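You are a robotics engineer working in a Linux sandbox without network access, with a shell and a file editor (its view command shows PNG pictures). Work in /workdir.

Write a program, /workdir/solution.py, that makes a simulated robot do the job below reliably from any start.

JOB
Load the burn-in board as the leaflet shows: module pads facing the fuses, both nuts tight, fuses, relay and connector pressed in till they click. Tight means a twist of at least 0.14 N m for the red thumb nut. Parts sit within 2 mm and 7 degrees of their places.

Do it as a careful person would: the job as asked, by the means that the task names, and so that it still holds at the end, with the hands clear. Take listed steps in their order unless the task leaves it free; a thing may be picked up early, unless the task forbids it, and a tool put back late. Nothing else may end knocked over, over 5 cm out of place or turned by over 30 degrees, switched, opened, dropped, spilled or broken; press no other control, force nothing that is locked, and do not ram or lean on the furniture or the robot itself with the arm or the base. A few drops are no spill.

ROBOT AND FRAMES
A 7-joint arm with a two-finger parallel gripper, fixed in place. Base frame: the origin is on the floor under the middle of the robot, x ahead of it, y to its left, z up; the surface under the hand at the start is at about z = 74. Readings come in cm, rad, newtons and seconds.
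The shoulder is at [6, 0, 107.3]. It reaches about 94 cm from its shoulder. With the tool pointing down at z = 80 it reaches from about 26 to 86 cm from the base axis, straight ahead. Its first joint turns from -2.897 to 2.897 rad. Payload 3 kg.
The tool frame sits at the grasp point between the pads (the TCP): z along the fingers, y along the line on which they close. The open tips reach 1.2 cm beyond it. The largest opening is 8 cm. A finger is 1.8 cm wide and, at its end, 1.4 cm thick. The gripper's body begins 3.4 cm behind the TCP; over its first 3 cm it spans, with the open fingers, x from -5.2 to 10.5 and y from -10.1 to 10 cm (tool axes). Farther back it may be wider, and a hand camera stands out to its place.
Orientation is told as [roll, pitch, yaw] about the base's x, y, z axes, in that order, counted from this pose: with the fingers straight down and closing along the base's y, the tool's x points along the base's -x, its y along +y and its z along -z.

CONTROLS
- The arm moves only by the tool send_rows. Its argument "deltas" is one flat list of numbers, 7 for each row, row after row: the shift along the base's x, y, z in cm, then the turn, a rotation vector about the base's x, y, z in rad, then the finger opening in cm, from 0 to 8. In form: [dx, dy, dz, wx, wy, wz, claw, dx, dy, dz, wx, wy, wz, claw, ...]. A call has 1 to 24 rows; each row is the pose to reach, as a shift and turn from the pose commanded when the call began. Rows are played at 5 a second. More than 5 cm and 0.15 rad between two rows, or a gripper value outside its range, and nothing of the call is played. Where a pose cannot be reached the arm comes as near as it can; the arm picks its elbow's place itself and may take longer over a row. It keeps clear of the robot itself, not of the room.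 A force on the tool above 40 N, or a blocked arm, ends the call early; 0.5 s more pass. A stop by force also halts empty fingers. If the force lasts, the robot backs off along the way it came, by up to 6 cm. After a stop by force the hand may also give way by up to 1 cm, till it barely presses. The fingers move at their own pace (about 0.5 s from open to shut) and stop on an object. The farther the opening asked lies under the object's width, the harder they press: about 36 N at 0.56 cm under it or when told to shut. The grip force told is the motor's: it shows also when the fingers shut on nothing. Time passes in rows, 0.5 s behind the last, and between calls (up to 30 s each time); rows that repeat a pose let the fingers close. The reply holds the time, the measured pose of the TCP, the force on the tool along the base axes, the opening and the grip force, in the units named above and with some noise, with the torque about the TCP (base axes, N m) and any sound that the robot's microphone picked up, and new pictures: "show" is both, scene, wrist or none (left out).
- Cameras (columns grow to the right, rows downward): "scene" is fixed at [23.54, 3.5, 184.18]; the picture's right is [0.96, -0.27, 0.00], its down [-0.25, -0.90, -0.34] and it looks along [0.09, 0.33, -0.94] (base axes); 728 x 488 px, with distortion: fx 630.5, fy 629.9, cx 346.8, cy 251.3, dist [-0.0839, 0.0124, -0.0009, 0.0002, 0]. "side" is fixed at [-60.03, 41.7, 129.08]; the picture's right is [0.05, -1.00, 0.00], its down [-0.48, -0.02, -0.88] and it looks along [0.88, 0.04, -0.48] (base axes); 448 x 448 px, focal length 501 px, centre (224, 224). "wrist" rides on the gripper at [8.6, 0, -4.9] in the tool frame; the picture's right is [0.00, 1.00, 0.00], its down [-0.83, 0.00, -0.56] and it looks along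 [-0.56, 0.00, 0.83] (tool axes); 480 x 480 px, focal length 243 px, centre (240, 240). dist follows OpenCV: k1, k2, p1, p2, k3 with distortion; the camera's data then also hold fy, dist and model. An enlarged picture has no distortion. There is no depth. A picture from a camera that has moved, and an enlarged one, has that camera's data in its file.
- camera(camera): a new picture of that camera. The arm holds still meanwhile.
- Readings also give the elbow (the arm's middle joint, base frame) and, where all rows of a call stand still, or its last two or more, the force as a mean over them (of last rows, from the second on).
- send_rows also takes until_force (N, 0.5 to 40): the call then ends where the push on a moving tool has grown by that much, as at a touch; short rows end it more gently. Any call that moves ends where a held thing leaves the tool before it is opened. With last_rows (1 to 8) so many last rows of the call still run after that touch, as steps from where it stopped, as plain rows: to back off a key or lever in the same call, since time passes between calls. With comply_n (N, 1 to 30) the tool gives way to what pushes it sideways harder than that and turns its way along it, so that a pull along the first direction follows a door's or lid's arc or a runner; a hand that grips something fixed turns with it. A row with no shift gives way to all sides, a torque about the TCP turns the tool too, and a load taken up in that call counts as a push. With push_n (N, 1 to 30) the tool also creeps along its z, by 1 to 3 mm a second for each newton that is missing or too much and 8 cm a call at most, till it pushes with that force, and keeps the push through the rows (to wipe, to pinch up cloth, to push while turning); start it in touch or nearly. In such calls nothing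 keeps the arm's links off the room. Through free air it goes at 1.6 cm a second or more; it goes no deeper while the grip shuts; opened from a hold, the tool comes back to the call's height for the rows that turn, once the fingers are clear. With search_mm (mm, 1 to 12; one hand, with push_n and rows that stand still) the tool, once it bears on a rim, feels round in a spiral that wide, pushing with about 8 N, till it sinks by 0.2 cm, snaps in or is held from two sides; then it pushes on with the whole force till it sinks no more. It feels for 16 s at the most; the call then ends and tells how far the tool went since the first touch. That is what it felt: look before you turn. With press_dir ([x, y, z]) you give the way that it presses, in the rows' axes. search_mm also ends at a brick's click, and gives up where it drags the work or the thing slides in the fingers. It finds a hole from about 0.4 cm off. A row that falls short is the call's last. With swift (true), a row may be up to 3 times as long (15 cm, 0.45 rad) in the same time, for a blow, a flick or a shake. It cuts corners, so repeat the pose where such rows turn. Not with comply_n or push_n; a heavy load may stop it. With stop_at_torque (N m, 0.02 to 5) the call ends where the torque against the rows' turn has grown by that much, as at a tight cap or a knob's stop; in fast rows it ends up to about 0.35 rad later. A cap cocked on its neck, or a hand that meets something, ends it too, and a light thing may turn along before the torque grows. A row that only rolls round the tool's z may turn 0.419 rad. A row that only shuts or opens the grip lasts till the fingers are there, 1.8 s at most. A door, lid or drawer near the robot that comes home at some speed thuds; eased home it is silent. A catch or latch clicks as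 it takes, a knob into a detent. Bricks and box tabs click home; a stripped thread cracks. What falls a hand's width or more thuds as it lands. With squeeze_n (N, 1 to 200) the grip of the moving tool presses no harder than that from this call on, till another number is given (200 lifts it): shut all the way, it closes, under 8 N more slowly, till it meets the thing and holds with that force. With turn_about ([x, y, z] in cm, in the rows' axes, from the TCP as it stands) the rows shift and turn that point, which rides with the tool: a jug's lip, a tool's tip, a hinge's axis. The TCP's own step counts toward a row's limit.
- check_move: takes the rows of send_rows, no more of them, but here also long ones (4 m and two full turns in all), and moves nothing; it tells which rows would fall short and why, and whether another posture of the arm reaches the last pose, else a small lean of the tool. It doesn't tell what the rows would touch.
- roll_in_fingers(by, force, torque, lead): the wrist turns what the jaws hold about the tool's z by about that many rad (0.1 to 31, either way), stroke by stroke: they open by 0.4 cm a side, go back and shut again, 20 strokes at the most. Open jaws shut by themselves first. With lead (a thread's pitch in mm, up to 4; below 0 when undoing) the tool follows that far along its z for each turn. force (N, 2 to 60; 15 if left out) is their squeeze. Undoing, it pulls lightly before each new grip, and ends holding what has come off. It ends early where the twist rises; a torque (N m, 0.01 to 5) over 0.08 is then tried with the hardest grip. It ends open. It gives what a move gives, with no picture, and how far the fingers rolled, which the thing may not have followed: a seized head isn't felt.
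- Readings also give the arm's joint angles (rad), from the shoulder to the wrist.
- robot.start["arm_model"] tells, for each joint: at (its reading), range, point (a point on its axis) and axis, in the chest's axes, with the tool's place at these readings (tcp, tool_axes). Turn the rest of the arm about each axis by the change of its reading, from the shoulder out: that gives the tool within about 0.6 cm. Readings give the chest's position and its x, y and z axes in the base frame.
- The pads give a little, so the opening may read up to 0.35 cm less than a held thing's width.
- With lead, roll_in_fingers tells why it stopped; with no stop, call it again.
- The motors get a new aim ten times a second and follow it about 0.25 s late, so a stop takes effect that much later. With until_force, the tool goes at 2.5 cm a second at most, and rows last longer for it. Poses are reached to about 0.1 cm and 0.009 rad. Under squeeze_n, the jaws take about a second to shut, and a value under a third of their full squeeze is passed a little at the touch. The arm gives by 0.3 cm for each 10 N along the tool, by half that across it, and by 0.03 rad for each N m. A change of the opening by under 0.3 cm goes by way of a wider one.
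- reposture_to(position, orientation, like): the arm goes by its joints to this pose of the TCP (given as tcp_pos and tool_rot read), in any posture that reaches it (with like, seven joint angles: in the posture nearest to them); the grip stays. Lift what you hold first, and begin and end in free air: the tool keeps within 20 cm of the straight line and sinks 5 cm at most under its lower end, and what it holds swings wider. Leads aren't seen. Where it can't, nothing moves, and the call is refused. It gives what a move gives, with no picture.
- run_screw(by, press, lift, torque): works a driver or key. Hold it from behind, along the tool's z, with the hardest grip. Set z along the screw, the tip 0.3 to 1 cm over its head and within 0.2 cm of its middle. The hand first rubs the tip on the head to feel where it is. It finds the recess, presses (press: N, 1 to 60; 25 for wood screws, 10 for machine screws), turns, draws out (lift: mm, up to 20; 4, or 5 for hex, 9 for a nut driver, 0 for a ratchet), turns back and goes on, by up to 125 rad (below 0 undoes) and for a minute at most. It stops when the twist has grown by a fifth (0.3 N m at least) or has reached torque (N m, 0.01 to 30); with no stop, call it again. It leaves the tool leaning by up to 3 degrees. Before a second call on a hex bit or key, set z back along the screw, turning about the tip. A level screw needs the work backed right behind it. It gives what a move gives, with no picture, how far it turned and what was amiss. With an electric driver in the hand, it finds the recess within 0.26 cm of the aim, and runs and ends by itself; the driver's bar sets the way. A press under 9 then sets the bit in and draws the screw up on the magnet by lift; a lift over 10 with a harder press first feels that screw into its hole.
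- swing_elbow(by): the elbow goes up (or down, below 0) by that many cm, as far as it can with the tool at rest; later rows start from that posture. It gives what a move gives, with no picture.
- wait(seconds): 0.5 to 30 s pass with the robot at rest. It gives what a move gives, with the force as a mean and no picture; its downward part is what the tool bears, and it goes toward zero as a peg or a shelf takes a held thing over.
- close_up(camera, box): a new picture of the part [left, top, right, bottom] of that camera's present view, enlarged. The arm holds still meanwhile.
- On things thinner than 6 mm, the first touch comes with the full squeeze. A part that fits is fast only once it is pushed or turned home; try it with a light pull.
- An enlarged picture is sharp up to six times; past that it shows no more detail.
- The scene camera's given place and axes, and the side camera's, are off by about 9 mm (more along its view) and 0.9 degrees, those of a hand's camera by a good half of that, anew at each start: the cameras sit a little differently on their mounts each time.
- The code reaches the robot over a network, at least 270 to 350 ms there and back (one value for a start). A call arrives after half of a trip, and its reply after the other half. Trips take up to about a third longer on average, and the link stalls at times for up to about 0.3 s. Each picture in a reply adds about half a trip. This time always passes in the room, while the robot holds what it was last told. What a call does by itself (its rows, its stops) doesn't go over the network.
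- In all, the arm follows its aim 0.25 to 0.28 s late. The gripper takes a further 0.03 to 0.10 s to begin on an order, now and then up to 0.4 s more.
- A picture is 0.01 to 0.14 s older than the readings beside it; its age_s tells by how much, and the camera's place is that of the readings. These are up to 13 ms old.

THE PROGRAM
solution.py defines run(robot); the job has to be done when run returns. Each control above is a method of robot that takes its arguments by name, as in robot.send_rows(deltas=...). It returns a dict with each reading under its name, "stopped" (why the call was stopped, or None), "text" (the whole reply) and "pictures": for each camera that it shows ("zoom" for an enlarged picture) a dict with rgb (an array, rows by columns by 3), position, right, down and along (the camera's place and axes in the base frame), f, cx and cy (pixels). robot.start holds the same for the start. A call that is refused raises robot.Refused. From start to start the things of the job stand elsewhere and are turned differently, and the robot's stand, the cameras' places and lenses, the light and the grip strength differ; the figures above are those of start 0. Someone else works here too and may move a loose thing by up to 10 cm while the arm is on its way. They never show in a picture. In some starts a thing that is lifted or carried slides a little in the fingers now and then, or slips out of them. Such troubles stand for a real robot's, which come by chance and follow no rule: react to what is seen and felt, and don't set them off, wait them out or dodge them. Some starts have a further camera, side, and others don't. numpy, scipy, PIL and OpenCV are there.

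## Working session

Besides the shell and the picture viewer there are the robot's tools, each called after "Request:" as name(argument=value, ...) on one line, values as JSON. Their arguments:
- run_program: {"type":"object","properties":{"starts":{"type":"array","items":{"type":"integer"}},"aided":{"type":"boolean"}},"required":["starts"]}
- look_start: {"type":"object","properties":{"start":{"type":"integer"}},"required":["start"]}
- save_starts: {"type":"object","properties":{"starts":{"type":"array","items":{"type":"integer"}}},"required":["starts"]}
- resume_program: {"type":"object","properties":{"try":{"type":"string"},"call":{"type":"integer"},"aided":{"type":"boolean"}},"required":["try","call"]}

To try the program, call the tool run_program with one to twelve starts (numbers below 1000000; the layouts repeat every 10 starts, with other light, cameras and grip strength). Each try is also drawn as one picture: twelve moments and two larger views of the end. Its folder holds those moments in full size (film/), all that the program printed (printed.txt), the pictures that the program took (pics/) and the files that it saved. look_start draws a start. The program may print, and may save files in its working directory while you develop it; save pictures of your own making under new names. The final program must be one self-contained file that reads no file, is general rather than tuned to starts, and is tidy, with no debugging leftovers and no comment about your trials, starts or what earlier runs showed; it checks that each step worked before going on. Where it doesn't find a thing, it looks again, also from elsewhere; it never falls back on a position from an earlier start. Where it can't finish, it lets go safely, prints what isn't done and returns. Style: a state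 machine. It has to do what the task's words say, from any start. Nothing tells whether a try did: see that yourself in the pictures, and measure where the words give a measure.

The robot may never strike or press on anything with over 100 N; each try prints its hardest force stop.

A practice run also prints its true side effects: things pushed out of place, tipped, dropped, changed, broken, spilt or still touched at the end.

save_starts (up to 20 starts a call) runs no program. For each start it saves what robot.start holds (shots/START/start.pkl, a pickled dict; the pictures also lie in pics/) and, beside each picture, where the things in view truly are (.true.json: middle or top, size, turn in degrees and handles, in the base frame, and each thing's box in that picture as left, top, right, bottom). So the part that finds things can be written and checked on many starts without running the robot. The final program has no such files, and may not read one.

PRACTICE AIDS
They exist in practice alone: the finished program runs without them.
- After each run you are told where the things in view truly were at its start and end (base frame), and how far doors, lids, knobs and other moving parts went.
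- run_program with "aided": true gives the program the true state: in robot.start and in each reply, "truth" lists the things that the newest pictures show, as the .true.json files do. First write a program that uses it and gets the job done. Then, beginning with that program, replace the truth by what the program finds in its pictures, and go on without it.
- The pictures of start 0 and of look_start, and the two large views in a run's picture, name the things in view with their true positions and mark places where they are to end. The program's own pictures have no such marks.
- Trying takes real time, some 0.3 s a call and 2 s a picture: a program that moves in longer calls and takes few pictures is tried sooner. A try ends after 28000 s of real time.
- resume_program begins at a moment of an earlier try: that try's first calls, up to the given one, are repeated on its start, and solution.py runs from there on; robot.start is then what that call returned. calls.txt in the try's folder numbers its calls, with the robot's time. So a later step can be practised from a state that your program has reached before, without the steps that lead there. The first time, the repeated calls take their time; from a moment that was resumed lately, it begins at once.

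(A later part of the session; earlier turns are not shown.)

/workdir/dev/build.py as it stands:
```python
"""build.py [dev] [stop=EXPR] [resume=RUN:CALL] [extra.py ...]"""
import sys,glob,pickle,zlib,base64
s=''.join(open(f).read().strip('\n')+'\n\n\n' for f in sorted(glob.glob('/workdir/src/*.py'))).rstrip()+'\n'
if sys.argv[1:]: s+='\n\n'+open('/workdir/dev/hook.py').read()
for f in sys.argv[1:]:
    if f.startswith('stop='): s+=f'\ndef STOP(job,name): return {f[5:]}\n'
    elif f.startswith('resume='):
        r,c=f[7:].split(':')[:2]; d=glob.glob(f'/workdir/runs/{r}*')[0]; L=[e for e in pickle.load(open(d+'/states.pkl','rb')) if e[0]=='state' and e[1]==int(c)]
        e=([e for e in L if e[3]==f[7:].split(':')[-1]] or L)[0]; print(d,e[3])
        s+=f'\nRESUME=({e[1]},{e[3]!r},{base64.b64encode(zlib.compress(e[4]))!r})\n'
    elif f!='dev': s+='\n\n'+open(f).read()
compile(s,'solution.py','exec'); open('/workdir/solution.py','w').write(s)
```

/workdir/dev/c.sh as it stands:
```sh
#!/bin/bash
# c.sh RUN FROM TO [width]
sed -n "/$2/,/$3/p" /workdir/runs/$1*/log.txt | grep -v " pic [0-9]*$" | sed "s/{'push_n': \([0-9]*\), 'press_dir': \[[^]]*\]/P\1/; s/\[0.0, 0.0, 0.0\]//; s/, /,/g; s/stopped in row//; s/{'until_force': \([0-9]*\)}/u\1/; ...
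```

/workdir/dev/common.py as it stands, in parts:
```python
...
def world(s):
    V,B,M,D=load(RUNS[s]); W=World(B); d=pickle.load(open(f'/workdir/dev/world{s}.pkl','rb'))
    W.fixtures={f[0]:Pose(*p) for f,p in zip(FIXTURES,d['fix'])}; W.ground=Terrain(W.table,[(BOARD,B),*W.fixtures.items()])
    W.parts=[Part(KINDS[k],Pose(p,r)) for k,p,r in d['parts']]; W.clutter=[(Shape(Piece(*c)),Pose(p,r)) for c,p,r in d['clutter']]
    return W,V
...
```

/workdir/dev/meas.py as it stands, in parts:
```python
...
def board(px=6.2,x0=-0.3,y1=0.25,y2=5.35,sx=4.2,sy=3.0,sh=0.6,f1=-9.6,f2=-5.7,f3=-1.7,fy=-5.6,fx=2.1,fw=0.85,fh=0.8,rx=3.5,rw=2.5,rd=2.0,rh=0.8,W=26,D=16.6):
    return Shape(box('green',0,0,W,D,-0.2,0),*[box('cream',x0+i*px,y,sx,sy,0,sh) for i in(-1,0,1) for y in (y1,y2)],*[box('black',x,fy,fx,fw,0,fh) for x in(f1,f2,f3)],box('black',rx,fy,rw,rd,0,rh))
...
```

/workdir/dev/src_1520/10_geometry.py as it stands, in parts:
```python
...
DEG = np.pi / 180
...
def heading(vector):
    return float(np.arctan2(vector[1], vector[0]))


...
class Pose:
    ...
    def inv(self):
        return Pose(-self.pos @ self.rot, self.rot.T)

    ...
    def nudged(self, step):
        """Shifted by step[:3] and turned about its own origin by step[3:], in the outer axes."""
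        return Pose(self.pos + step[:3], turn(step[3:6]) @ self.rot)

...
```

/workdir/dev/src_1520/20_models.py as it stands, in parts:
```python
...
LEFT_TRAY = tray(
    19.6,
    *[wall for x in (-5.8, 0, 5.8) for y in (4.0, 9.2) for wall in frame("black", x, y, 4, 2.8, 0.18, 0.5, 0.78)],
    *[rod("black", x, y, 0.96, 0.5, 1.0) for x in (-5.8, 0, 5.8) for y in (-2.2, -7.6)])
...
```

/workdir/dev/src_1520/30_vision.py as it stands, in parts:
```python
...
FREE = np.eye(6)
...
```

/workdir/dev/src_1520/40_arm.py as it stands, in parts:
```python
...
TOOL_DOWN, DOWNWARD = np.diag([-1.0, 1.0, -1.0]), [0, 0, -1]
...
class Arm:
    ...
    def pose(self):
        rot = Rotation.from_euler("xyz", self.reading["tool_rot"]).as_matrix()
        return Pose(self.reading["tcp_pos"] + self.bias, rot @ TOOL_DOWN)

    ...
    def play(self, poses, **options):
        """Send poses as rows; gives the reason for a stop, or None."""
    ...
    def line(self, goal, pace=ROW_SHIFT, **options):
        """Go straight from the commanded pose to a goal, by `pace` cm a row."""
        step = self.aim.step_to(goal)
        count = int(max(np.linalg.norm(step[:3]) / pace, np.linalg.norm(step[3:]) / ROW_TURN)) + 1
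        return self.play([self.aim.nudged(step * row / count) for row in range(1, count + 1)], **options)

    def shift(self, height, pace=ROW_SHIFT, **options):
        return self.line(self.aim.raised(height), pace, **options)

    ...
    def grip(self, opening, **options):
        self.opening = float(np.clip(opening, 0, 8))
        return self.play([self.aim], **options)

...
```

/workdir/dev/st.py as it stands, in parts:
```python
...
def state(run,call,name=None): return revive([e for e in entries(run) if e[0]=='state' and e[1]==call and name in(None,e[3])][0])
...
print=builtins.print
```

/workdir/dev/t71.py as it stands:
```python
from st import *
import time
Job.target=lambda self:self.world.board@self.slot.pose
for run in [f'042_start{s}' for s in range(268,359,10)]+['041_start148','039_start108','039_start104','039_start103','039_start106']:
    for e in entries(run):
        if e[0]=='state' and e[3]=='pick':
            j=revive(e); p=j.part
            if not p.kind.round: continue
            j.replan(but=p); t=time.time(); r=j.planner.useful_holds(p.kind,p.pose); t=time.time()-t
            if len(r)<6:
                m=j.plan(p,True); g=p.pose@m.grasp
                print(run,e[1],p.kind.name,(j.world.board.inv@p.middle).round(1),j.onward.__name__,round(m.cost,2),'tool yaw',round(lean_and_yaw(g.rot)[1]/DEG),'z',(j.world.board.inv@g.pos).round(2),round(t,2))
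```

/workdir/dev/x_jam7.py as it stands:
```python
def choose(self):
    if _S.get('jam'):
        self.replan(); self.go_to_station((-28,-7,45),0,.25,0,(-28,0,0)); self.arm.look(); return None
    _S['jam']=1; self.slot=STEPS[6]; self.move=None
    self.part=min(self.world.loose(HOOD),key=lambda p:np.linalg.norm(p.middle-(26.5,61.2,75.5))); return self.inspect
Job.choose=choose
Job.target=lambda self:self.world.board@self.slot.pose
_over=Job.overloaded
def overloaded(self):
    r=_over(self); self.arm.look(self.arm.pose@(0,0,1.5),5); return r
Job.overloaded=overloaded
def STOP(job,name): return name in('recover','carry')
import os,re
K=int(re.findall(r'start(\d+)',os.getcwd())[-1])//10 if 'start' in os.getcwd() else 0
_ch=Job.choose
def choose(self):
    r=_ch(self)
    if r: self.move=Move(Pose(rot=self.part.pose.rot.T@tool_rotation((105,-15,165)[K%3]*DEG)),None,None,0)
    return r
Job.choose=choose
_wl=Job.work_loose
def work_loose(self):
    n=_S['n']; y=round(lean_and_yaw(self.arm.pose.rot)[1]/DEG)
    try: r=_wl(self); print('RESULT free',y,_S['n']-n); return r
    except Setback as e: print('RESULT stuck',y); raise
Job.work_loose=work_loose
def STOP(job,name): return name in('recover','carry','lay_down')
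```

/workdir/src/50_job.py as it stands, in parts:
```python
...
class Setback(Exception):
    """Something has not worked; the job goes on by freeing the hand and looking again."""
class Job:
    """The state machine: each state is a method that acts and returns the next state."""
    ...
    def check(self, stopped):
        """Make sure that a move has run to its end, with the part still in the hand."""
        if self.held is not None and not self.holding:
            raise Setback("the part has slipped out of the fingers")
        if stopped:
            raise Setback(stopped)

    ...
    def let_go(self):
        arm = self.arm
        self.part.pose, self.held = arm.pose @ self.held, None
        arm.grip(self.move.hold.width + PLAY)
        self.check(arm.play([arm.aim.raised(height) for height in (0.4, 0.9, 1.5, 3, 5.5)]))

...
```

Request:
run_program(starts=[368,378,388,398,408,418,428,438,448])

```text
start 368: the program ran to its end; ended at 83 s after 50 calls; force stops 0; side effects: bi hood0 is still touched; picture: runs/043_start368/film.png
truly, at the start (base frame, cm): camera module middle [30.8, 72.3, 75.3], turned -130.0 degrees; lens hood middle [26.5, 61.2, 75.5], turned -153.0 degrees; camera module middle [13.8, 44.6, 75.8], turned -177.0 degrees; lens hood middle [30.1, 21.2, 74.9], turned -5.0 degrees; camera module middle [54.1, 38.1, 75.3], turned -46.0 degrees; lens hood middle [14.0, 33.2, 74.9], turned 34.0 degrees; camera module middle [8.2, 64.4, 75.3], turned 50.0 degrees; lens hood middle [14.9, 37.7, 74.9], turned 149.0 degrees; camera module middle [20.3, 71.1, 75.3], turned 28.0 degrees; lens hood middle [17.8, 35.9, 74.9], turned 65.0 degrees; camera module middle [21.7, 30.1, 75.3], turned -109.0 degrees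; lens hood middle [7.2, 43.7, 74.9], turned -38.0 degrees; hold-down plate middle [71.5, 21.5, 76.0], turned 56.0 degrees; red thumb nut middle [54.4, 19.8, 75.2], turned -13.0 degrees; red thumb nut middle [43.5, 6.5, 74.7], turned -33.0 degrees; purple blade fuse middle [33.6, 17.2, 74.3], turned 73.0 degrees
truly, at the end (base frame, cm): camera module middle [30.8, 72.3, 75.3], turned -130.0 degrees; lens hood middle [26.6, 60.8, 75.7], turned -169.0 degrees; camera module middle [14.3, 45.1, 75.8], turned -178.0 degrees; lens hood middle [30.1, 21.2, 74.9], turned -5.0 degrees; camera module middle [54.1, 38.1, 75.3], turned -46.0 degrees; lens hood middle [14.0, 33.2, 74.9], turned 34.0 degrees; camera module middle [8.2, 64.4, 75.3], turned 50.0 degrees; lens hood middle [14.9, 37.7, 74.9], turned 149.0 degrees; camera module middle [20.3, 71.1, 75.3], turned 28.0 degrees; lens hood middle [17.8, 35.9, 74.9], turned 65.0 degrees; camera module middle [21.7, 30.1, 75.3], turned -109.0 degrees; lens hood middle [7.2, 43.7, 74.9], turned -38.0 degrees; hold-down plate middle [71.5, 21.5, 76.0], turned 56.0 degrees; red thumb nut middle [54.4, 19.8, 75.2], turned -13.0 degrees; red thumb nut middle [43.5, 6.5, 74.7], turned -33.0 degrees; purple blade fuse middle [33.6, 17.2, 74.3], turned 73.0 degrees
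RESULT stuck 165
hood 1: the part has slipped out of the fingers
real 88 sim 82.3 calls 50 pics 24 done 0

start 378: the program ran to its end; ended at 112 s after 68 calls; force stops 0; side effects: none; picture: runs/043_start378/film.png
truly, at the start (base frame, cm): camera module middle [30.8, 72.3, 75.3], turned -130.0 degrees; lens hood middle [26.5, 61.2, 75.5], turned -153.0 degrees; camera module middle [13.8, 44.6, 75.8], turned -177.0 degrees; lens hood middle [30.1, 21.2, 74.9], turned -5.0 degrees; camera module middle [54.1, 38.1, 75.3], turned -46.0 degrees; lens hood middle [14.0, 33.2, 74.9], turned 34.0 degrees; camera module middle [8.2, 64.4, 75.3], turned 50.0 degrees; lens hood middle [14.9, 37.7, 74.9], turned 149.0 degrees; camera module middle [20.3, 71.1, 75.3], turned 28.0 degrees; lens hood middle [17.8, 35.9, 74.9], turned 65.0 degrees; camera module middle [21.7, 30.1, 75.3], turned -109.0 degrees; lens hood middle [7.2, 43.7, 74.9], turned -38.0 degrees; hold-down plate middle [71.5, 21.6, 76.0], turned 56.0 degrees; red thumb nut middle [54.4, 19.8, 75.2], turned -13.0 degrees; red thumb nut middle [43.5, 6.5, 74.7], turned -33.0 degrees; purple blade fuse middle [33.6, 17.2, 74.3], turned 73.0 degrees
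truly, at the end (base frame, cm): camera module middle [30.8, 72.3, 75.3], turned -130.0 degrees; lens hood middle [27.4, 62.1, 75.5], turned 180.0 degrees; camera module middle [13.9, 44.4, 75.8], turned -173.0 degrees; lens hood middle [30.1, 21.2, 74.9], turned -5.0 degrees; camera module middle [54.1, 38.1, 75.3], turned -46.0 degrees; lens hood middle [14.0, 33.2, 74.9], turned 34.0 degrees; camera module middle [8.2, 64.4, 75.3], turned 50.0 degrees; lens hood middle [14.9, 37.7, 74.9], turned 149.0 degrees; camera module middle [20.3, 71.1, 75.3], turned 28.0 degrees; lens hood middle [17.8, 35.9, 74.9], turned 65.0 degrees; camera module middle [21.7, 30.1, 75.3], turned -109.0 degrees; lens hood middle [7.2, 43.7, 74.9], turned -38.0 degrees; hold-down plate middle [71.5, 21.6, 76.0], turned 56.0 degrees; red thumb nut middle [54.4, 19.8, 75.2], turned -13.0 degrees; red thumb nut middle [43.5, 6.5, 74.7], turned -33.0 degrees; purple blade fuse middle [33.6, 17.2, 74.3], turned 73.0 degrees
RESULT stuck -75
hood 1: the part has slipped out of the fingers
real 125 sim 112.2 calls 68 pics 27 done 0

start 388: the program ran to its end; ended at 80 s after 49 calls; force stops 1, the hardest at 40 N; side effects: bi hood0 is still touched; picture: runs/043_start388/film.png
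truly, at the start (base frame, cm): camera module middle [30.8, 72.3, 75.3], turned -130.0 degrees; lens hood middle [26.5, 61.2, 75.5], turned -153.0 degrees; camera module middle [13.8, 44.6, 75.8], turned -177.0 degrees; lens hood middle [30.1, 21.2, 74.9], turned -5.0 degrees; camera module middle [54.1, 38.1, 75.3], turned -46.0 degrees; lens hood middle [14.0, 33.2, 74.9], turned 34.0 degrees; camera module middle [8.2, 64.4, 75.3], turned 50.0 degrees; lens hood middle [14.9, 37.7, 74.9], turned 149.0 degrees; camera module middle [20.3, 71.1, 75.3], turned 28.0 degrees; lens hood middle [17.8, 35.9, 74.9], turned 65.0 degrees; camera module middle [21.7, 30.1, 75.3], turned -109.0 degrees; lens hood middle [7.2, 43.7, 74.9], turned -38.0 degrees; hold-down plate middle [71.5, 21.6, 76.0], turned 56.0 degrees; red thumb nut middle [54.4, 19.8, 75.2], turned -13.0 degrees; red thumb nut middle [43.5, 6.5, 74.7], turned -33.0 degrees; purple blade fuse middle [33.6, 17.2, 74.3], turned 73.0 degrees
truly, at the end (base frame, cm): camera module middle [30.8, 72.3, 75.3], turned -130.0 degrees; lens hood middle [26.6, 61.3, 75.6], turned -157.0 degrees; camera module middle [13.9, 44.9, 75.8], turned -176.0 degrees; lens hood middle [30.1, 21.2, 74.9], turned -5.0 degrees; camera module middle [54.1, 38.1, 75.3], turned -46.0 degrees; lens hood middle [14.0, 33.2, 74.9], turned 34.0 degrees; camera module middle [8.2, 64.4, 75.3], turned 50.0 degrees; lens hood middle [14.9, 37.7, 74.9], turned 149.0 degrees; camera module middle [20.3, 71.1, 75.3], turned 28.0 degrees; lens hood middle [17.8, 35.9, 74.9], turned 65.0 degrees; camera module middle [21.7, 30.1, 75.3], turned -109.0 degrees; lens hood middle [7.2, 43.7, 74.9], turned -38.0 degrees; hold-down plate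 middle [71.5, 21.6, 76.0], turned 56.0 degrees; red thumb nut middle [54.4, 19.8, 75.2], turned -13.0 degrees; red thumb nut middle [43.5, 6.5, 74.7], turned -33.0 degrees; purple blade fuse middle [33.6, 17.2, 74.3], turned 73.0 degrees
RESULT stuck 164
hood 1: stopped in row 2: the force on the tool passed its limit at 40 N (the readings are from after the stop); the commanded pose is now the measured one
real 79 sim 79.4 calls 49 pics 24 done 0

start 398: the program ran to its end; ended at 107 s after 65 calls; force stops 0; side effects: bi hood0 is still touched; picture: runs/043_start398/film.png
truly, at the start (base frame, cm): camera module middle [30.8, 72.3, 75.3], turned -130.0 degrees; lens hood middle [26.5, 61.2, 75.5], turned -153.0 degrees; camera module middle [13.8, 44.6, 75.8], turned -177.0 degrees; lens hood middle [30.1, 21.2, 74.9], turned -5.0 degrees; camera module middle [54.1, 38.1, 75.3], turned -46.0 degrees; lens hood middle [14.0, 33.2, 74.9], turned 34.0 degrees; camera module middle [8.2, 64.4, 75.3], turned 50.0 degrees; lens hood middle [14.9, 37.7, 74.9], turned 149.0 degrees; camera module middle [20.3, 71.1, 75.3], turned 28.0 degrees; lens hood middle [17.8, 35.9, 74.9], turned 65.0 degrees; camera module middle [21.7, 30.1, 75.3], turned -109.0 degrees; lens hood middle [7.2, 43.7, 74.9], turned -38.0 degrees; hold-down plate middle [71.5, 21.6, 76.0], turned 56.0 degrees; red thumb nut middle [54.4, 19.8, 75.2], turned -13.0 degrees; red thumb nut middle [43.5, 6.5, 74.7], turned -33.0 degrees; purple blade fuse middle [33.6, 17.2, 74.3], turned 73.0 degrees
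truly, at the end (base frame, cm): camera module middle [30.8, 72.3, 75.3], turned -130.0 degrees; lens hood middle [26.5, 61.5, 78.5], turned -150.0 degrees; camera module middle [14.2, 44.7, 75.8], turned -175.0 degrees; lens hood middle [30.1, 21.2, 74.9], turned -5.0 degrees; camera module middle [54.1, 38.1, 75.3], turned -46.0 degrees; lens hood middle [14.0, 33.2, 74.9], turned 34.0 degrees; camera module middle [8.2, 64.4, 75.3], turned 50.0 degrees; lens hood middle [14.9, 37.7, 74.9], turned 149.0 degrees; camera module middle [20.3, 71.1, 75.3], turned 28.0 degrees; lens hood middle [17.8, 35.9, 74.9], turned 65.0 degrees; camera module middle [21.7, 30.1, 75.3], turned -109.0 degrees; lens hood middle [7.2, 43.7, 74.9], turned -38.0 degrees; hold-down plate middle [71.5, 21.6, 76.0], turned 56.0 degrees; red thumb nut middle [54.4, 19.8, 75.2], turned -13.0 degrees; red thumb nut middle [43.5, 6.5, 74.7], turned -33.0 degrees; purple blade fuse middle [33.6, 17.2, 74.3], turned 73.0 degrees
RESULT free 105 20
real 119 sim 107.2 calls 65 pics 27 done 0

start 408: the program ran to its end; ended at 89 s after 57 calls; force stops 0; side effects: bi hood0 is still touched; picture: runs/043_start408/film.png
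truly, at the start (base frame, cm): camera module middle [30.8, 72.3, 75.3], turned -130.0 degrees; lens hood middle [26.5, 61.2, 75.5], turned -153.0 degrees; camera module middle [13.8, 44.6, 75.8], turned -177.0 degrees; lens hood middle [30.1, 21.2, 74.9], turned -5.0 degrees; camera module middle [54.1, 38.1, 75.3], turned -46.0 degrees; lens hood middle [14.0, 33.2, 74.9], turned 34.0 degrees; camera module middle [8.2, 64.4, 75.3], turned 50.0 degrees; lens hood middle [14.9, 37.7, 74.9], turned 149.0 degrees; camera module middle [20.3, 71.1, 75.3], turned 28.0 degrees; lens hood middle [17.8, 35.9, 74.9], turned 65.0 degrees; camera module middle [21.7, 30.1, 75.3], turned -109.0 degrees; lens hood middle [7.2, 43.7, 74.9], turned -38.0 degrees; hold-down plate middle [71.5, 21.5, 76.0], turned 56.0 degrees; red thumb nut middle [54.4, 19.8, 75.2], turned -13.0 degrees; red thumb nut middle [43.5, 6.5, 74.7], turned -33.0 degrees; purple blade fuse middle [33.6, 17.2, 74.3], turned 73.0 degrees
truly, at the end (base frame, cm): camera module middle [30.8, 72.3, 75.3], turned -130.0 degrees; lens hood middle [26.9, 61.4, 78.4], turned -153.0 degrees; camera module middle [14.3, 44.6, 75.8], turned -176.0 degrees; lens hood middle [30.1, 21.2, 74.9], turned -5.0 degrees; camera module middle [54.1, 38.1, 75.3], turned -46.0 degrees; lens hood middle [14.0, 33.2, 74.9], turned 34.0 degrees; camera module middle [8.2, 64.4, 75.3], turned 50.0 degrees; lens hood middle [14.9, 37.7, 74.9], turned 149.0 degrees; camera module middle [20.3, 71.1, 75.3], turned 28.0 degrees; lens hood middle [17.8, 35.9, 74.9], turned 65.0 degrees; camera module middle [21.7, 30.1, 75.3], turned -109.0 degrees; lens hood middle [7.2, 43.7, 74.9], turned -38.0 degrees; hold-down plate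 middle [71.5, 21.5, 76.0], turned 56.0 degrees; red thumb nut middle [54.4, 19.8, 75.2], turned -13.0 degrees; red thumb nut middle [43.5, 6.5, 74.7], turned -33.0 degrees; purple blade fuse middle [33.6, 17.2, 74.3], turned 73.0 degrees
RESULT free -15 8
real 95 sim 89.0 calls 57 pics 25 done 0

start 418: the program ran to its end; ended at 88 s after 53 calls; force stops 0; side effects: bi hood0 is still touched; picture: runs/043_start418/film.png
truly, at the start (base frame, cm): camera module middle [30.8, 72.3, 75.3], turned -130.0 degrees; lens hood middle [26.5, 61.2, 75.5], turned -153.0 degrees; camera module middle [13.8, 44.6, 75.8], turned -177.0 degrees; lens hood middle [30.1, 21.2, 74.9], turned -5.0 degrees; camera module middle [54.1, 38.1, 75.3], turned -46.0 degrees; lens hood middle [14.0, 33.2, 74.9], turned 34.0 degrees; camera module middle [8.2, 64.4, 75.3], turned 50.0 degrees; lens hood middle [14.9, 37.7, 74.9], turned 149.0 degrees; camera module middle [20.3, 71.1, 75.3], turned 28.0 degrees; lens hood middle [17.8, 35.9, 74.9], turned 65.0 degrees; camera module middle [21.7, 30.1, 75.3], turned -109.0 degrees; lens hood middle [7.2, 43.7, 74.9], turned -38.0 degrees; hold-down plate middle [71.5, 21.5, 76.0], turned 56.0 degrees; red thumb nut middle [54.4, 19.8, 75.2], turned -13.0 degrees; red thumb nut middle [43.5, 6.5, 74.7], turned -33.0 degrees; purple blade fuse middle [33.6, 17.2, 74.3], turned 73.0 degrees
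truly, at the end (base frame, cm): camera module middle [30.8, 72.3, 75.3], turned -130.0 degrees; lens hood middle [26.6, 60.9, 78.5], turned -148.0 degrees; camera module middle [13.9, 44.3, 75.8], turned -175.0 degrees; lens hood middle [30.1, 21.2, 74.9], turned -5.0 degrees; camera module middle [54.1, 38.1, 75.3], turned -46.0 degrees; lens hood middle [14.0, 33.2, 74.9], turned 34.0 degrees; camera module middle [8.2, 64.4, 75.3], turned 50.0 degrees; lens hood middle [14.9, 37.7, 74.9], turned 149.0 degrees; camera module middle [20.3, 71.1, 75.3], turned 28.0 degrees; lens hood middle [17.8, 35.8, 74.9], turned 66.0 degrees; camera module middle [21.7, 30.1, 75.3], turned -109.0 degrees; lens hood middle [7.2, 43.7, 74.9], turned -38.0 degrees; hold-down plate middle [71.5, 21.5, 76.0], turned 56.0 degrees; red thumb nut middle [54.4, 19.8, 75.2], turned -13.0 degrees; red thumb nut middle [43.5, 6.5, 74.7], turned -33.0 degrees; purple blade fuse middle [33.6, 17.2, 74.3], turned 73.0 degrees
RESULT free 165 8
real 97 sim 88.2 calls 53 pics 25 done 0

start 428: the program ran to its end; ended at 107 s after 65 calls; force stops 0; side effects: bi hood0 is still touched; picture: runs/043_start428/film.png
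truly, at the start (base frame, cm): camera module middle [30.8, 72.3, 75.3], turned -130.0 degrees; lens hood middle [26.5, 61.2, 75.5], turned -153.0 degrees; camera module middle [13.8, 44.6, 75.8], turned -177.0 degrees; lens hood middle [30.1, 21.2, 74.9], turned -5.0 degrees; camera module middle [54.1, 38.1, 75.3], turned -46.0 degrees; lens hood middle [14.0, 33.2, 74.9], turned 34.0 degrees; camera module middle [8.2, 64.4, 75.3], turned 50.0 degrees; lens hood middle [14.9, 37.7, 74.9], turned 149.0 degrees; camera module middle [20.3, 71.1, 75.3], turned 28.0 degrees; lens hood middle [17.8, 35.9, 74.9], turned 65.0 degrees; camera module middle [21.7, 30.1, 75.3], turned -109.0 degrees; lens hood middle [7.2, 43.7, 74.9], turned -38.0 degrees; hold-down plate middle [71.5, 21.5, 76.0], turned 56.0 degrees; red thumb nut middle [54.4, 19.8, 75.2], turned -13.0 degrees; red thumb nut middle [43.5, 6.5, 74.7], turned -33.0 degrees; purple blade fuse middle [33.6, 17.2, 74.3], turned 73.0 degrees
truly, at the end (base frame, cm): camera module middle [30.8, 72.3, 75.3], turned -130.0 degrees; lens hood middle [26.4, 61.4, 78.4], turned -150.0 degrees; camera module middle [14.2, 44.7, 75.8], turned -178.0 degrees; lens hood middle [30.1, 21.2, 74.9], turned -5.0 degrees; camera module middle [54.1, 38.1, 75.3], turned -46.0 degrees; lens hood middle [14.0, 33.2, 74.9], turned 34.0 degrees; camera module middle [8.2, 64.4, 75.3], turned 50.0 degrees; lens hood middle [14.9, 37.7, 74.9], turned 149.0 degrees; camera module middle [20.3, 71.1, 75.3], turned 28.0 degrees; lens hood middle [17.8, 35.9, 74.9], turned 65.0 degrees; camera module middle [21.7, 30.1, 75.3], turned -109.0 degrees; lens hood middle [7.2, 43.7, 74.9], turned -38.0 degrees; hold-down plate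 middle [71.5, 21.5, 76.0], turned 56.0 degrees; red thumb nut middle [54.4, 19.8, 75.2], turned -13.0 degrees; red thumb nut middle [43.5, 6.5, 74.7], turned -33.0 degrees; purple blade fuse middle [33.6, 17.2, 74.3], turned 73.0 degrees
RESULT free 105 20
real 109 sim 107.2 calls 65 pics 27 done 0

start 438: the program ran to its end; ended at 82 s after 49 calls; force stops 0; side effects: bi hood0 is still touched; picture: runs/043_start438/film.png
truly, at the start (base frame, cm): camera module middle [30.8, 72.3, 75.3], turned -130.0 degrees; lens hood middle [26.5, 61.2, 75.5], turned -153.0 degrees; camera module middle [13.8, 44.6, 75.8], turned -177.0 degrees; lens hood middle [30.1, 21.2, 74.9], turned -5.0 degrees; camera module middle [54.1, 38.1, 75.3], turned -46.0 degrees; lens hood middle [14.0, 33.2, 74.9], turned 34.0 degrees; camera module middle [8.2, 64.4, 75.3], turned 50.0 degrees; lens hood middle [14.9, 37.7, 74.9], turned 149.0 degrees; camera module middle [20.3, 71.1, 75.3], turned 28.0 degrees; lens hood middle [17.8, 35.9, 74.9], turned 65.0 degrees; camera module middle [21.7, 30.1, 75.3], turned -109.0 degrees; lens hood middle [7.2, 43.7, 74.9], turned -38.0 degrees; hold-down plate middle [71.5, 21.5, 76.0], turned 56.0 degrees; red thumb nut middle [54.4, 19.8, 75.2], turned -13.0 degrees; red thumb nut middle [43.5, 6.5, 74.7], turned -33.0 degrees; purple blade fuse middle [33.6, 17.2, 74.3], turned 73.0 degrees
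truly, at the end (base frame, cm): camera module middle [30.8, 72.3, 75.3], turned -130.0 degrees; lens hood middle [26.8, 60.8, 75.7], turned -170.0 degrees; camera module middle [10.7, 48.0, 75.8], turned 170.0 degrees; lens hood middle [30.1, 21.2, 74.9], turned -5.0 degrees; camera module middle [54.1, 38.1, 75.3], turned -46.0 degrees; lens hood middle [14.0, 33.2, 74.9], turned 34.0 degrees; camera module middle [8.2, 64.4, 75.3], turned 50.0 degrees; lens hood middle [13.6, 37.5, 74.9], turned 174.0 degrees; camera module middle [20.3, 71.1, 75.3], turned 28.0 degrees; lens hood middle [17.8, 35.9, 74.9], turned 65.0 degrees; camera module middle [21.7, 30.1, 75.3], turned -109.0 degrees; lens hood middle [7.2, 43.7, 74.9], turned -38.0 degrees; hold-down plate middle [71.5, 21.5, 76.0], turned 56.0 degrees; red thumb nut middle [54.4, 19.8, 75.2], turned -13.0 degrees; red thumb nut middle [43.5, 6.5, 74.7], turned -33.0 degrees; purple blade fuse middle [33.6, 17.2, 74.3], turned 73.0 degrees
RESULT stuck -15
hood 1: the part has slipped out of the fingers
real 88 sim 82.2 calls 49 pics 24 done 0

start 448: the program ran to its end; ended at 112 s after 66 calls; force stops 0; side effects: none; picture: runs/043_start448/film.png
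truly, at the start (base frame, cm): camera module middle [30.8, 72.3, 75.3], turned -130.0 degrees; lens hood middle [26.5, 61.2, 75.5], turned -153.0 degrees; camera module middle [13.8, 44.6, 75.8], turned -177.0 degrees; lens hood middle [30.1, 21.2, 74.9], turned -5.0 degrees; camera module middle [54.1, 38.1, 75.3], turned -46.0 degrees; lens hood middle [14.0, 33.2, 74.9], turned 34.0 degrees; camera module middle [8.2, 64.4, 75.3], turned 50.0 degrees; lens hood middle [14.9, 37.7, 74.9], turned 149.0 degrees; camera module middle [20.3, 71.1, 75.3], turned 28.0 degrees; lens hood middle [17.8, 35.9, 74.9], turned 65.0 degrees; camera module middle [21.7, 30.1, 75.3], turned -109.0 degrees; lens hood middle [7.2, 43.7, 74.9], turned -38.0 degrees; hold-down plate middle [71.5, 21.5, 76.0], turned 56.0 degrees; red thumb nut middle [54.4, 19.8, 75.2], turned -13.0 degrees; red thumb nut middle [43.5, 6.5, 74.7], turned -33.0 degrees; purple blade fuse middle [33.6, 17.2, 74.3], turned 73.0 degrees
truly, at the end (base frame, cm): camera module middle [30.8, 72.3, 75.3], turned -130.0 degrees; lens hood middle [26.5, 61.2, 75.4], turned -154.0 degrees; camera module middle [19.3, 48.8, 75.8], turned -177.0 degrees; lens hood middle [30.1, 21.2, 74.9], turned -5.0 degrees; camera module middle [54.1, 38.1, 75.3], turned -46.0 degrees; lens hood middle [14.0, 33.2, 74.9], turned 34.0 degrees; camera module middle [8.2, 64.4, 75.3], turned 50.0 degrees; lens hood middle [14.9, 37.7, 74.9], turned 149.0 degrees; camera module middle [20.3, 71.1, 75.3], turned 28.0 degrees; lens hood middle [17.8, 35.9, 74.9], turned 65.0 degrees; camera module middle [21.7, 30.1, 75.3], turned -109.0 degrees; lens hood middle [7.2, 43.7, 74.9], turned -38.0 degrees; hold-down plate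 middle [71.5, 21.5, 76.0], turned 56.0 degrees; red thumb nut middle [54.4, 19.8, 75.2], turned -13.0 degrees; red thumb nut middle [43.5, 6.5, 74.7], turned -33.0 degrees; purple blade fuse middle [33.6, 17.2, 74.3], turned 73.0 degrees
RESULT stuck -135
hood 1: the part has slipped out of the fingers
real 128 sim 111.7 calls 66 pics 27 done 0
```

```bash
cd /workdir; for s in 368 378 388 438 448; do echo "--- $s"; dev/c.sh 043_start$s "== pick" "XXX" 150 | sed 's/ T \[.*\]//' | head -40; done
```

```text
--- 368
== pick @37 hood 1 w62
 38 t61 r10 [0.05,-0.05,-1.08] yaw 1.0 -> [-26.29,9.05,4.56] F [-0.5,-1.1,0.0] w 2.23 
 39 t62 r2 [-0.06,-0.03,-1.51] -> [-26.45,9.07,3.01] F [-0.3,0.3,0.5] w 2.23 
 40 t63 r1 [-0.03,-0.08,0.01] -> [-26.53,8.98,3.09] F [-0.2,-0.1,-0.4] w 2.23 
 41 t65 r4 [0.0,0.0,-1.8] u4 -> [-26.48,8.9,1.22] F [-0.5,-0.2,0.4] w 2.23 
 42 t66 r2 [0.0,0.0,-0.28] u3 -> [-26.55,8.86,0.93] F [0.1,0.4,0.5] w 2.23 
 43 t68 r1 {'squeeze_n': 200} -> [-26.56,8.89,0.95] F [-0.3,0.6,0.4] w 1.4 
 44 t69 r3 [0.0,0.0,2.0] -> [-26.42,8.81,2.89] F [-0.1,-1.1,-3.2] w 1.41 
 45 t70 wait {'seconds': 0.5} -> [-26.44,8.86,2.92] F [-0.1,-0.0,-3.0] w 1.42 
== work_loose @46 hood 1 w74
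 47 t73 r4 [-0.11,0.03,-1.97] u8 -> [-26.67,8.86,1.24] F [0.8,-1.1,2.0] w 1.41 
 48 t77 r16 P5} -> [-26.67,8.91,1.06] F [0.4,-1.9,4.9] w 1.45 
 49 t78 r3 [0.0,0.0,0.7] -> [-26.72,8.87,1.87] F [0.6,-0.4,0.0] w 0.89 
 50 t82 r16 -> [-26.62,8.8,1.76] F [-0.8,0.5,1.4] w 0.81 
 > RESULT stuck 165
 SETBACK the part has slipped out of the fingers
 > hood 1: the part has slipped out of the fingers
== recover @50 hood 1 w88
 > real 88 sim 82.3 calls 50 pics 24 done 0
--- 378
== pick @39 hood 1 w62
 40 t62 r20 [-0.01,-11.1,-0.64] yaw 2.6 -> [-26.48,-2.04,5.05] F [-0.4,0.2,0.0] w 2.18 
 41 t67 r20 [0.02,11.04,-0.64] yaw 2.6 -> [-26.4,8.94,4.33] F [-0.1,-0.1,-0.2] w 2.18 Q [0.4,1.0,1.0,1.8,-1.0,1.0,-3.2] 
 42 t68 r2 [-0.02,0.02,-1.49] -> [-26.41,8.97,2.8] F [-0.4,0.1,-0.2] w 2.18 Q [0.4,1.1,0.9,1.7,-1.1,0.9,-3.1] 
 43 t70 r4 [0.0,0.0,-1.52] u4 -> [-26.39,9.01,1.4] F [-0.2,0.4,-0.3] w 2.18 Q [0.4,1.1,0.9,1.7,-1.1,0.9,-3.1] 
 44 t71 r3 [0.0,0.0,-0.47] u3 -> [-26.44,8.98,0.89] F [0.8,0.3,0.6] w 2.18 Q [0.5,1.1,0.9,1.7,-1.1,0.9,-3.1] 
 45 t72 r1 {'squeeze_n': 200} -> [-26.43,9.01,0.91] F [-0.1,0.5,0.2] w 1.41 Q [0.4,1.1,0.9,1.7,-1.1,0.9,-3.1] 
 46 t74 r3 [0.0,0.0,2.0] -> [-26.42,8.93,2.83] F [-0.1,-2.1,-3.3] w 1.4 Q [0.4,1.1,0.9,1.7,-1.1,0.9,-3.1] 
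 47 t75 wait {'seconds': 0.5} -> [-26.45,8.96,2.91] F [-0.4,-2.4,-2.7] w 1.39 Q [0.4,1.1,0.9,1.7,-1.1,0.9,-3.1] 
== work_loose @48 hood 1 w78
 49 t77 r5 [0.02,0.05,-2.0] u8 -> [-26.42,9.09,0.97] F [0.1,1.8,-0.8] w 1.4 
 50 t81 r16 P5} -> [-26.4,9.02,0.95] F [-0.3,-1.0,2.3] w 1.41 
 51 t82 r3 [0.0,0.0,0.7] -> [-26.37,9.02,1.51] F [-0.5,-0.1,-1.9] w 1.41 
 52 t86 r16 -> [-26.46,9.02,1.52] F [-1.1,-1.6,-1.4] w 1.43 
 53 t88 r5 [0.0,0.0,-1.2] u6 -> [-26.42,9.05,1.11] F [-0.4,1.4,-1.6] w 1.42 4: TOUCH 
 54 t90 r3 [0.0,0.0,0.7] -> [-26.44,9.05,1.91] F [-1.4,-0.1,-2.1] w 1.43 
 55 t91 wait {'seconds': 0.5} -> [-26.43,9.04,1.86] F [-0.5,1.3,-1.6] w 1.43 
 57 t93 r5 [0.0,0.0,-1.2] u6 -> [-26.45,9.05,1.18] F [-0.2,-1.1,-1.0] w 1.39 5: TOUCH 
 58 t94 r3 [0.0,0.0,0.7] -> [-26.4,9.06,1.84] F [0.2,-1.8,-2.4] w 1.39 
 59 t96 wait {'seconds': 0.5} -> [-26.41,9.08,1.85] F [0.1,-1.7,-2.8] w 1.39 
 61 t98 r5 [0.0,0.0,-1.2] u6 -> [-26.44,9.05,1.29] F [-0.1,0.1,1.0] w 1.39 5: TOUCH 
 62 t102 r16 P5} -> [-26.46,9.1,1.27] F [-0.6,-0.1,3.5] w 1.39 
 63 t103 r3 [0.0,0.0,0.7] -> [-26.43,9.03,1.69] F [0.5,-0.6,0.4] w 1.39 
 64 t107 r16 -> [-26.44,9.05,1.7] F [0.5,1.1,0.0] w 1.39 
 65 t109 r5 [0.0,0.0,-1.2] u6 -> [-26.46,9.06,1.25] F [0.1,-0.3,0.7] w 1.39 4: TOUCH 
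 66 t110 r3 [0.0,0.0,0.7] -> [-26.41,9.05,1.99] F [-0.3,0.4,-0.1] w 1.39 
 68 t112 r3 [0.0,0.0,2.0] -> [-26.45,9.06,3.87] F [-0.8,-0.1,-0.4] w 0.01 
 > RESULT stuck -75
 SETBACK the part has slipped out of the fingers
 > hood 1: the part has slipped out of the fingers
== recover @68 hood 1 w125
 > real 125 sim 112.2 calls 68 pics 27 done 0
--- 388
== pick @37 hood 1 w60
 38 t62 r2 [-0.04,-0.01,-1.23] -> [-26.49,8.91,4.25] F [-0.4,0.3,-0.6] w 2.25 
 39 t63 r2 [-0.01,0.02,-1.47] -> [-26.62,9.08,2.68] F [0.0,-0.3,-0.9] w 2.25 
 40 t64 r1 [0.07,-0.08,0.13] -> [-26.55,8.95,2.91] F [0.4,-0.8,0.6] w 2.25 
 41 t66 r4 [0.0,0.0,-1.63] u4 -> [-26.64,8.82,1.28] F [-0.2,0.2,0.5] w 2.25 
 42 t67 r2 [0.0,0.0,-0.35] u3 -> [-26.7,8.82,0.94] F [-0.1,0.4,1.0] w 2.25 
 43 t68 r1 {'squeeze_n': 200} -> [-26.69,8.84,0.95] F [-0.1,0.2,-0.2] w 1.39 
 44 t70 r3 [0.0,0.0,2.0] -> [-26.65,8.83,2.86] F [-0.7,-1.3,-3.0] w 1.4 
 45 t72 wait {'seconds': 0.5} -> [-26.69,8.88,2.87] F [-0.2,-0.3,-3.0] w 1.4 
== work_loose @46 hood 1 w70
 47 t74 r4 [-0.01,-0.04,-1.92] u8 -> [-26.78,8.96,1.23] F [0.6,-0.1,0.0] w 1.38 4: TOUCH 
 48 t78 r16 P5} -> [-26.81,8.98,0.94] F [0.6,-2.2,6.7] w 1.43 
 49 t79 r3 [0.0,0.0,0.7] -> [-26.69,9.08,1.36] F [1.4,-0.4,9.1] w 1.07 2: the force on the tool passed its limit at 40 N (the reading
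 > RESULT stuck 164
 SETBACK 2: the force on the tool passed its limit at 40 N (the readings are from after the stop); the commanded pose is now the measured one
 > hood 1: 2: the force on the tool passed its limit at 40 N (the readings are from after the stop); the commanded pose is now the measured one
== recover @49 hood 1 w79
 > real 79 sim 79.4 calls 49 pics 24 done 0
--- 438
== pick @37 hood 1 w65
 38 t61 r2 [-0.02,-0.04,-1.24] -> [-26.51,8.97,4.27] F [0.4,0.0,-0.6] w 2.23 
 39 t63 r2 [-0.0,-0.02,-1.47] -> [-26.57,8.9,2.82] F [0.9,-0.5,0.2] w 2.23 
 40 t64 r4 [0.0,0.0,-1.54] u4 -> [-26.5,8.82,1.35] F [0.2,-0.2,-0.4] w 2.23 
 41 t66 r3 [0.0,0.0,-0.42] u3 -> [-26.52,8.82,0.95] F [-0.1,-0.3,0.6] w 2.23 
 42 t67 r1 {'squeeze_n': 200} -> [-26.53,8.83,0.92] F [0.4,0.2,-0.1] w 1.4 
 43 t69 r3 [0.0,0.0,2.0] -> [-26.5,8.7,2.81] F [1.2,-1.3,-3.0] w 1.4 
 44 t70 wait {'seconds': 0.5} -> [-26.49,8.81,2.87] F [-0.3,-0.7,-2.8] w 1.44 
== work_loose @45 hood 1 w75
 46 t72 r4 [-0.04,0.02,-1.95] u8 -> [-26.45,8.87,1.26] F [-0.1,0.4,0.2] w 1.37 4: TOUCH 
 47 t77 r16 P5} -> [-26.54,8.84,0.91] F [0.9,-2.7,8.4] w 1.45 
 48 t78 r3 [0.0,0.0,0.7] -> [-26.61,8.73,1.22] F [0.4,-0.6,-3.8] w 1.43 
 49 t82 r16 -> [-26.61,8.87,1.73] F [-1.3,-0.8,5.0] w 0.82 
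 > RESULT stuck -15
 SETBACK the part has slipped out of the fingers
 > hood 1: the part has slipped out of the fingers
== recover @49 hood 1 w88
 > real 88 sim 82.2 calls 49 pics 24 done 0
--- 448
== pick @37 hood 1 w72
 38 t65 r9 [0.09,0.03,-1.23] yaw 1.0 -> [-26.53,9.0,4.47] F [-0.5,-0.4,0.5] w 2.2 
 39 t66 r2 [0.02,-0.0,-1.53] -> [-26.46,8.98,2.96] F [0.4,-1.6,-0.3] w 2.2 
 40 t68 r4 [0.0,0.0,-1.77] u4 -> [-26.48,9.03,1.14] F [-0.2,-0.2,-0.5] w 2.2 
 41 t69 r2 [0.0,0.0,-0.3] u3 -> [-26.47,9.02,0.83] F [0.6,-0.1,0.0] w 2.2 
 42 t70 r1 {'squeeze_n': 200} -> [-26.44,9.01,0.82] F [1.0,0.2,0.4] w 1.44 
 43 t72 r3 [0.0,0.0,2.0] -> [-26.49,8.97,2.67] F [0.4,-1.6,-2.3] w 1.44 
 44 t73 wait {'seconds': 0.5} -> [-26.51,9.02,2.69] F [-0.0,-0.4,-2.6] w 1.44 
== work_loose @45 hood 1 w82
 46 t75 r4 [0.08,-0.01,-1.87] u8 -> [-26.39,9.01,0.94] F [0.9,1.9,-1.0] w 1.41 
 47 t79 r16 P5} -> [-26.38,9.05,0.93] F [3.1,-4.0,12.6] w 1.43 
 48 t80 r3 [0.0,0.0,0.7] -> [-26.41,9.02,1.27] F [-1.2,0.8,-1.9] w 1.42 
 49 t84 r16 -> [-26.4,8.99,1.4] F [-1.0,0.7,-2.2] w 1.41 
 50 t86 r5 [0.0,0.0,-1.2] u6 -> [-26.41,9.13,1.23] F [0.4,2.5,-1.4] w 1.42 3: TOUCH 
 51 t88 r3 [0.0,0.0,0.7] -> [-26.37,8.97,1.84] F [-0.7,-2.0,-0.6] w 1.42 
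 52 t89 wait {'seconds': 0.5} -> [-26.38,8.97,1.85] F [-0.5,1.5,-2.7] w 1.42 
 54 t91 r5 [0.0,0.0,-1.2] u6 -> [-26.36,9.07,1.55] F [1.3,0.8,-0.7] w 1.39 5: TOUCH 
 55 t92 r3 [0.0,0.0,0.7] -> [-26.37,9.02,2.17] F [0.3,2.3,-2.4] w 1.39 
 56 t94 wait {'seconds': 0.5} -> [-26.38,9.04,2.2] F [-0.5,1.2,-2.5] w 1.39 
 58 t96 r5 [0.0,0.0,-1.2] u6 -> [-26.42,9.09,1.7] F [-0.9,2.5,-0.6] w 1.39 5: TOUCH 
 59 t100 r16 P5} -> [-26.4,9.04,1.56] F [2.7,-7.9,13.7] w 1.39 
 60 t102 r3 [0.0,0.0,0.7] -> [-26.41,8.93,1.86] F [-0.0,-2.0,-1.4] w 1.38 
 61 t106 r16 -> [-26.45,9.04,1.93] F [-1.6,-2.3,-1.3] w 1.37 
 62 t107 r5 [0.0,0.0,-1.2] u6 -> [-26.46,9.1,1.88] F [-0.5,1.9,0.0] w 1.36 4: TOUCH 
 63 t109 r3 [0.0,0.0,0.7] -> [-26.37,9.0,2.63] F [-0.7,2.3,-3.2] w 1.37 
 64 t110 wait {'seconds': 0.5} -> [-26.42,8.98,2.66] F [0.1,-0.2,-0.1] w 0.01 
 66 t112 r3 [0.0,0.0,2.0] -> [-26.41,8.97,2.65] F [0.1,-0.1,0.8] w 0.01 1: the held thing left the tool 
 > RESULT stuck -135
 SETBACK the part has slipped out of the fingers
 > hood 1: the part has slipped out of the fingers
== recover @66 hood 1 w128
 > real 128 sim 111.7 calls 66 pics 27 done 0
```

```bash
cd /workdir/dev; grep -h "   move\|   part" ../runs/043_start*/log.txt | cut -c1-150; sed -i "s/^for run in .*/for run in ['043_start448']:/" t71.py; python3 t71.py; python3 - <<'E'
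from st import *
j=state('043_start448',37,'pick'); p=j.part; T=j.world.fixtures[LEFT_TRAY]; print((T.inv@p.pose.pos), (j.world.board.inv@T.pos), heading((j.world.board.inv@T).rot[:,0])/DEG)
E
```

```text
   part [-26.49, 8.95, 0.11] tilt 0.7 share 0.8 
   move carry cost 0.09 lean [1, 0] area 0.59 tool [-26.49, 8.96, 1.0] [-6.25, 5.41, 3.77]
   part [-26.46, 9.01, -0.03] tilt 0.0 share 0.93 
   move carry cost 0.08 lean [0, 0] area 0.52 tool [-26.46, 9.01, 0.98] [-6.25, 5.4, 3.89]
   part [-26.52, 8.97, -0.03] tilt 0.0 share 0.88 
   move carry cost 0.0 lean [0, 0] area 0.52 tool [-26.52, 8.97, 0.98] [-6.25, 5.4, 3.89]
   part [-26.5, 9.03, -0.03] tilt 0.0 share 0.91 
   move carry cost 0.0 lean [0, 0] area 0.52 tool [-26.5, 9.03, 1.02] [-6.25, 5.4, 3.93]
   part [-26.52, 9.05, -0.03] tilt 0.0 share 0.95 
   move carry cost 0.0 lean [0, 0] area 0.52 tool [-26.52, 9.05, 0.98] [-6.25, 5.4, 3.89]
   part [-26.48, 8.9, -0.03] tilt 0.0 share 0.94 
   move carry cost 0.0 lean [0, 0] area 0.52 tool [-26.48, 8.9, 0.98] [-6.25, 5.4, 3.89]
   part [-26.47, 9.02, -0.03] tilt 0.0 share 0.92 
   move carry cost 0.0 lean [0, 0] area 0.52 tool [-26.47, 9.02, 0.98] [-6.25, 5.4, 3.89]
   part [-26.52, 8.9, -0.03] tilt 0.0 share 0.94 
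   move carry cost 0.0 lean [0, 0] area 0.52 tool [-26.52, 8.9, 0.98] [-6.25, 5.4, 3.89]
   part [-26.5, 8.99, -0.19] tilt 3.7 share 0.89 
   move lay_down cost 3.14 lean [4, 0] area 0.52 tool [-26.45, 9.0, 0.89] [-40.05, -16.99, 0.55]
043_start448 37 hood [-26.5   9.   -0.2] lay_down 3.14 tool yaw -135 z [-26.45   9.     0.89] 0.02
[-1.019 10.448  0.338] [-25.549  -1.501  -1.42 ] -0.11511961299821785
```

```bash
cd /workdir/dev; sed -i 's/(105,-15,165)\[K%3\]/(165,-15)[K%2]/' x_jam7.py; python3 - <<'E'
s=open('x_jam7.py').read()
s=s.replace("_wl=Job.work_loose\n",'''def _wl(self):
    arm,part=self.arm,self.part; v=K//2%3; print('variant',v)
    sq=(16,200,16)[v]
    twists = np.outer(np.sin(np.arange(1, 17) * np.pi / 4), FREE[5]) * (.2,.15,.3)[v]
    for r in range(5):
        arm.line(self.taken_at, 0.5, until_force=4)
        arm.grip(self.move.hold.width+.5); arm.line(self.taken_at,0.2,until_force=4); arm.grip(0,squeeze_n=sq)
        if v==0: arm.play([arm.aim.nudged(twist) for twist in twists], push_n=4, press_dir=DOWNWARD)
        self.check(arm.shift(0.7, 0.3))
        self.check(arm.play([arm.aim.nudged(twist) for twist in twists]))
        arm.shift(-1.2, 0.3, until_force=6)
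        self.check(arm.shift(0.8, 0.3))
        if not self.overloaded():
            self.check(arm.shift(2.0, 0.7)); print('round',r+1,arm.width)
            return self.lay_down
    arm.line(self.taken_at, 0.5, until_force=4); self.let_go()
    raise Setback("the part is caught on something")
''')
open('x_jam7.py','w').write(s)
E
cd ..; python3 dev/build.py dev/x_jam7.py
```

```text
(no output)
```

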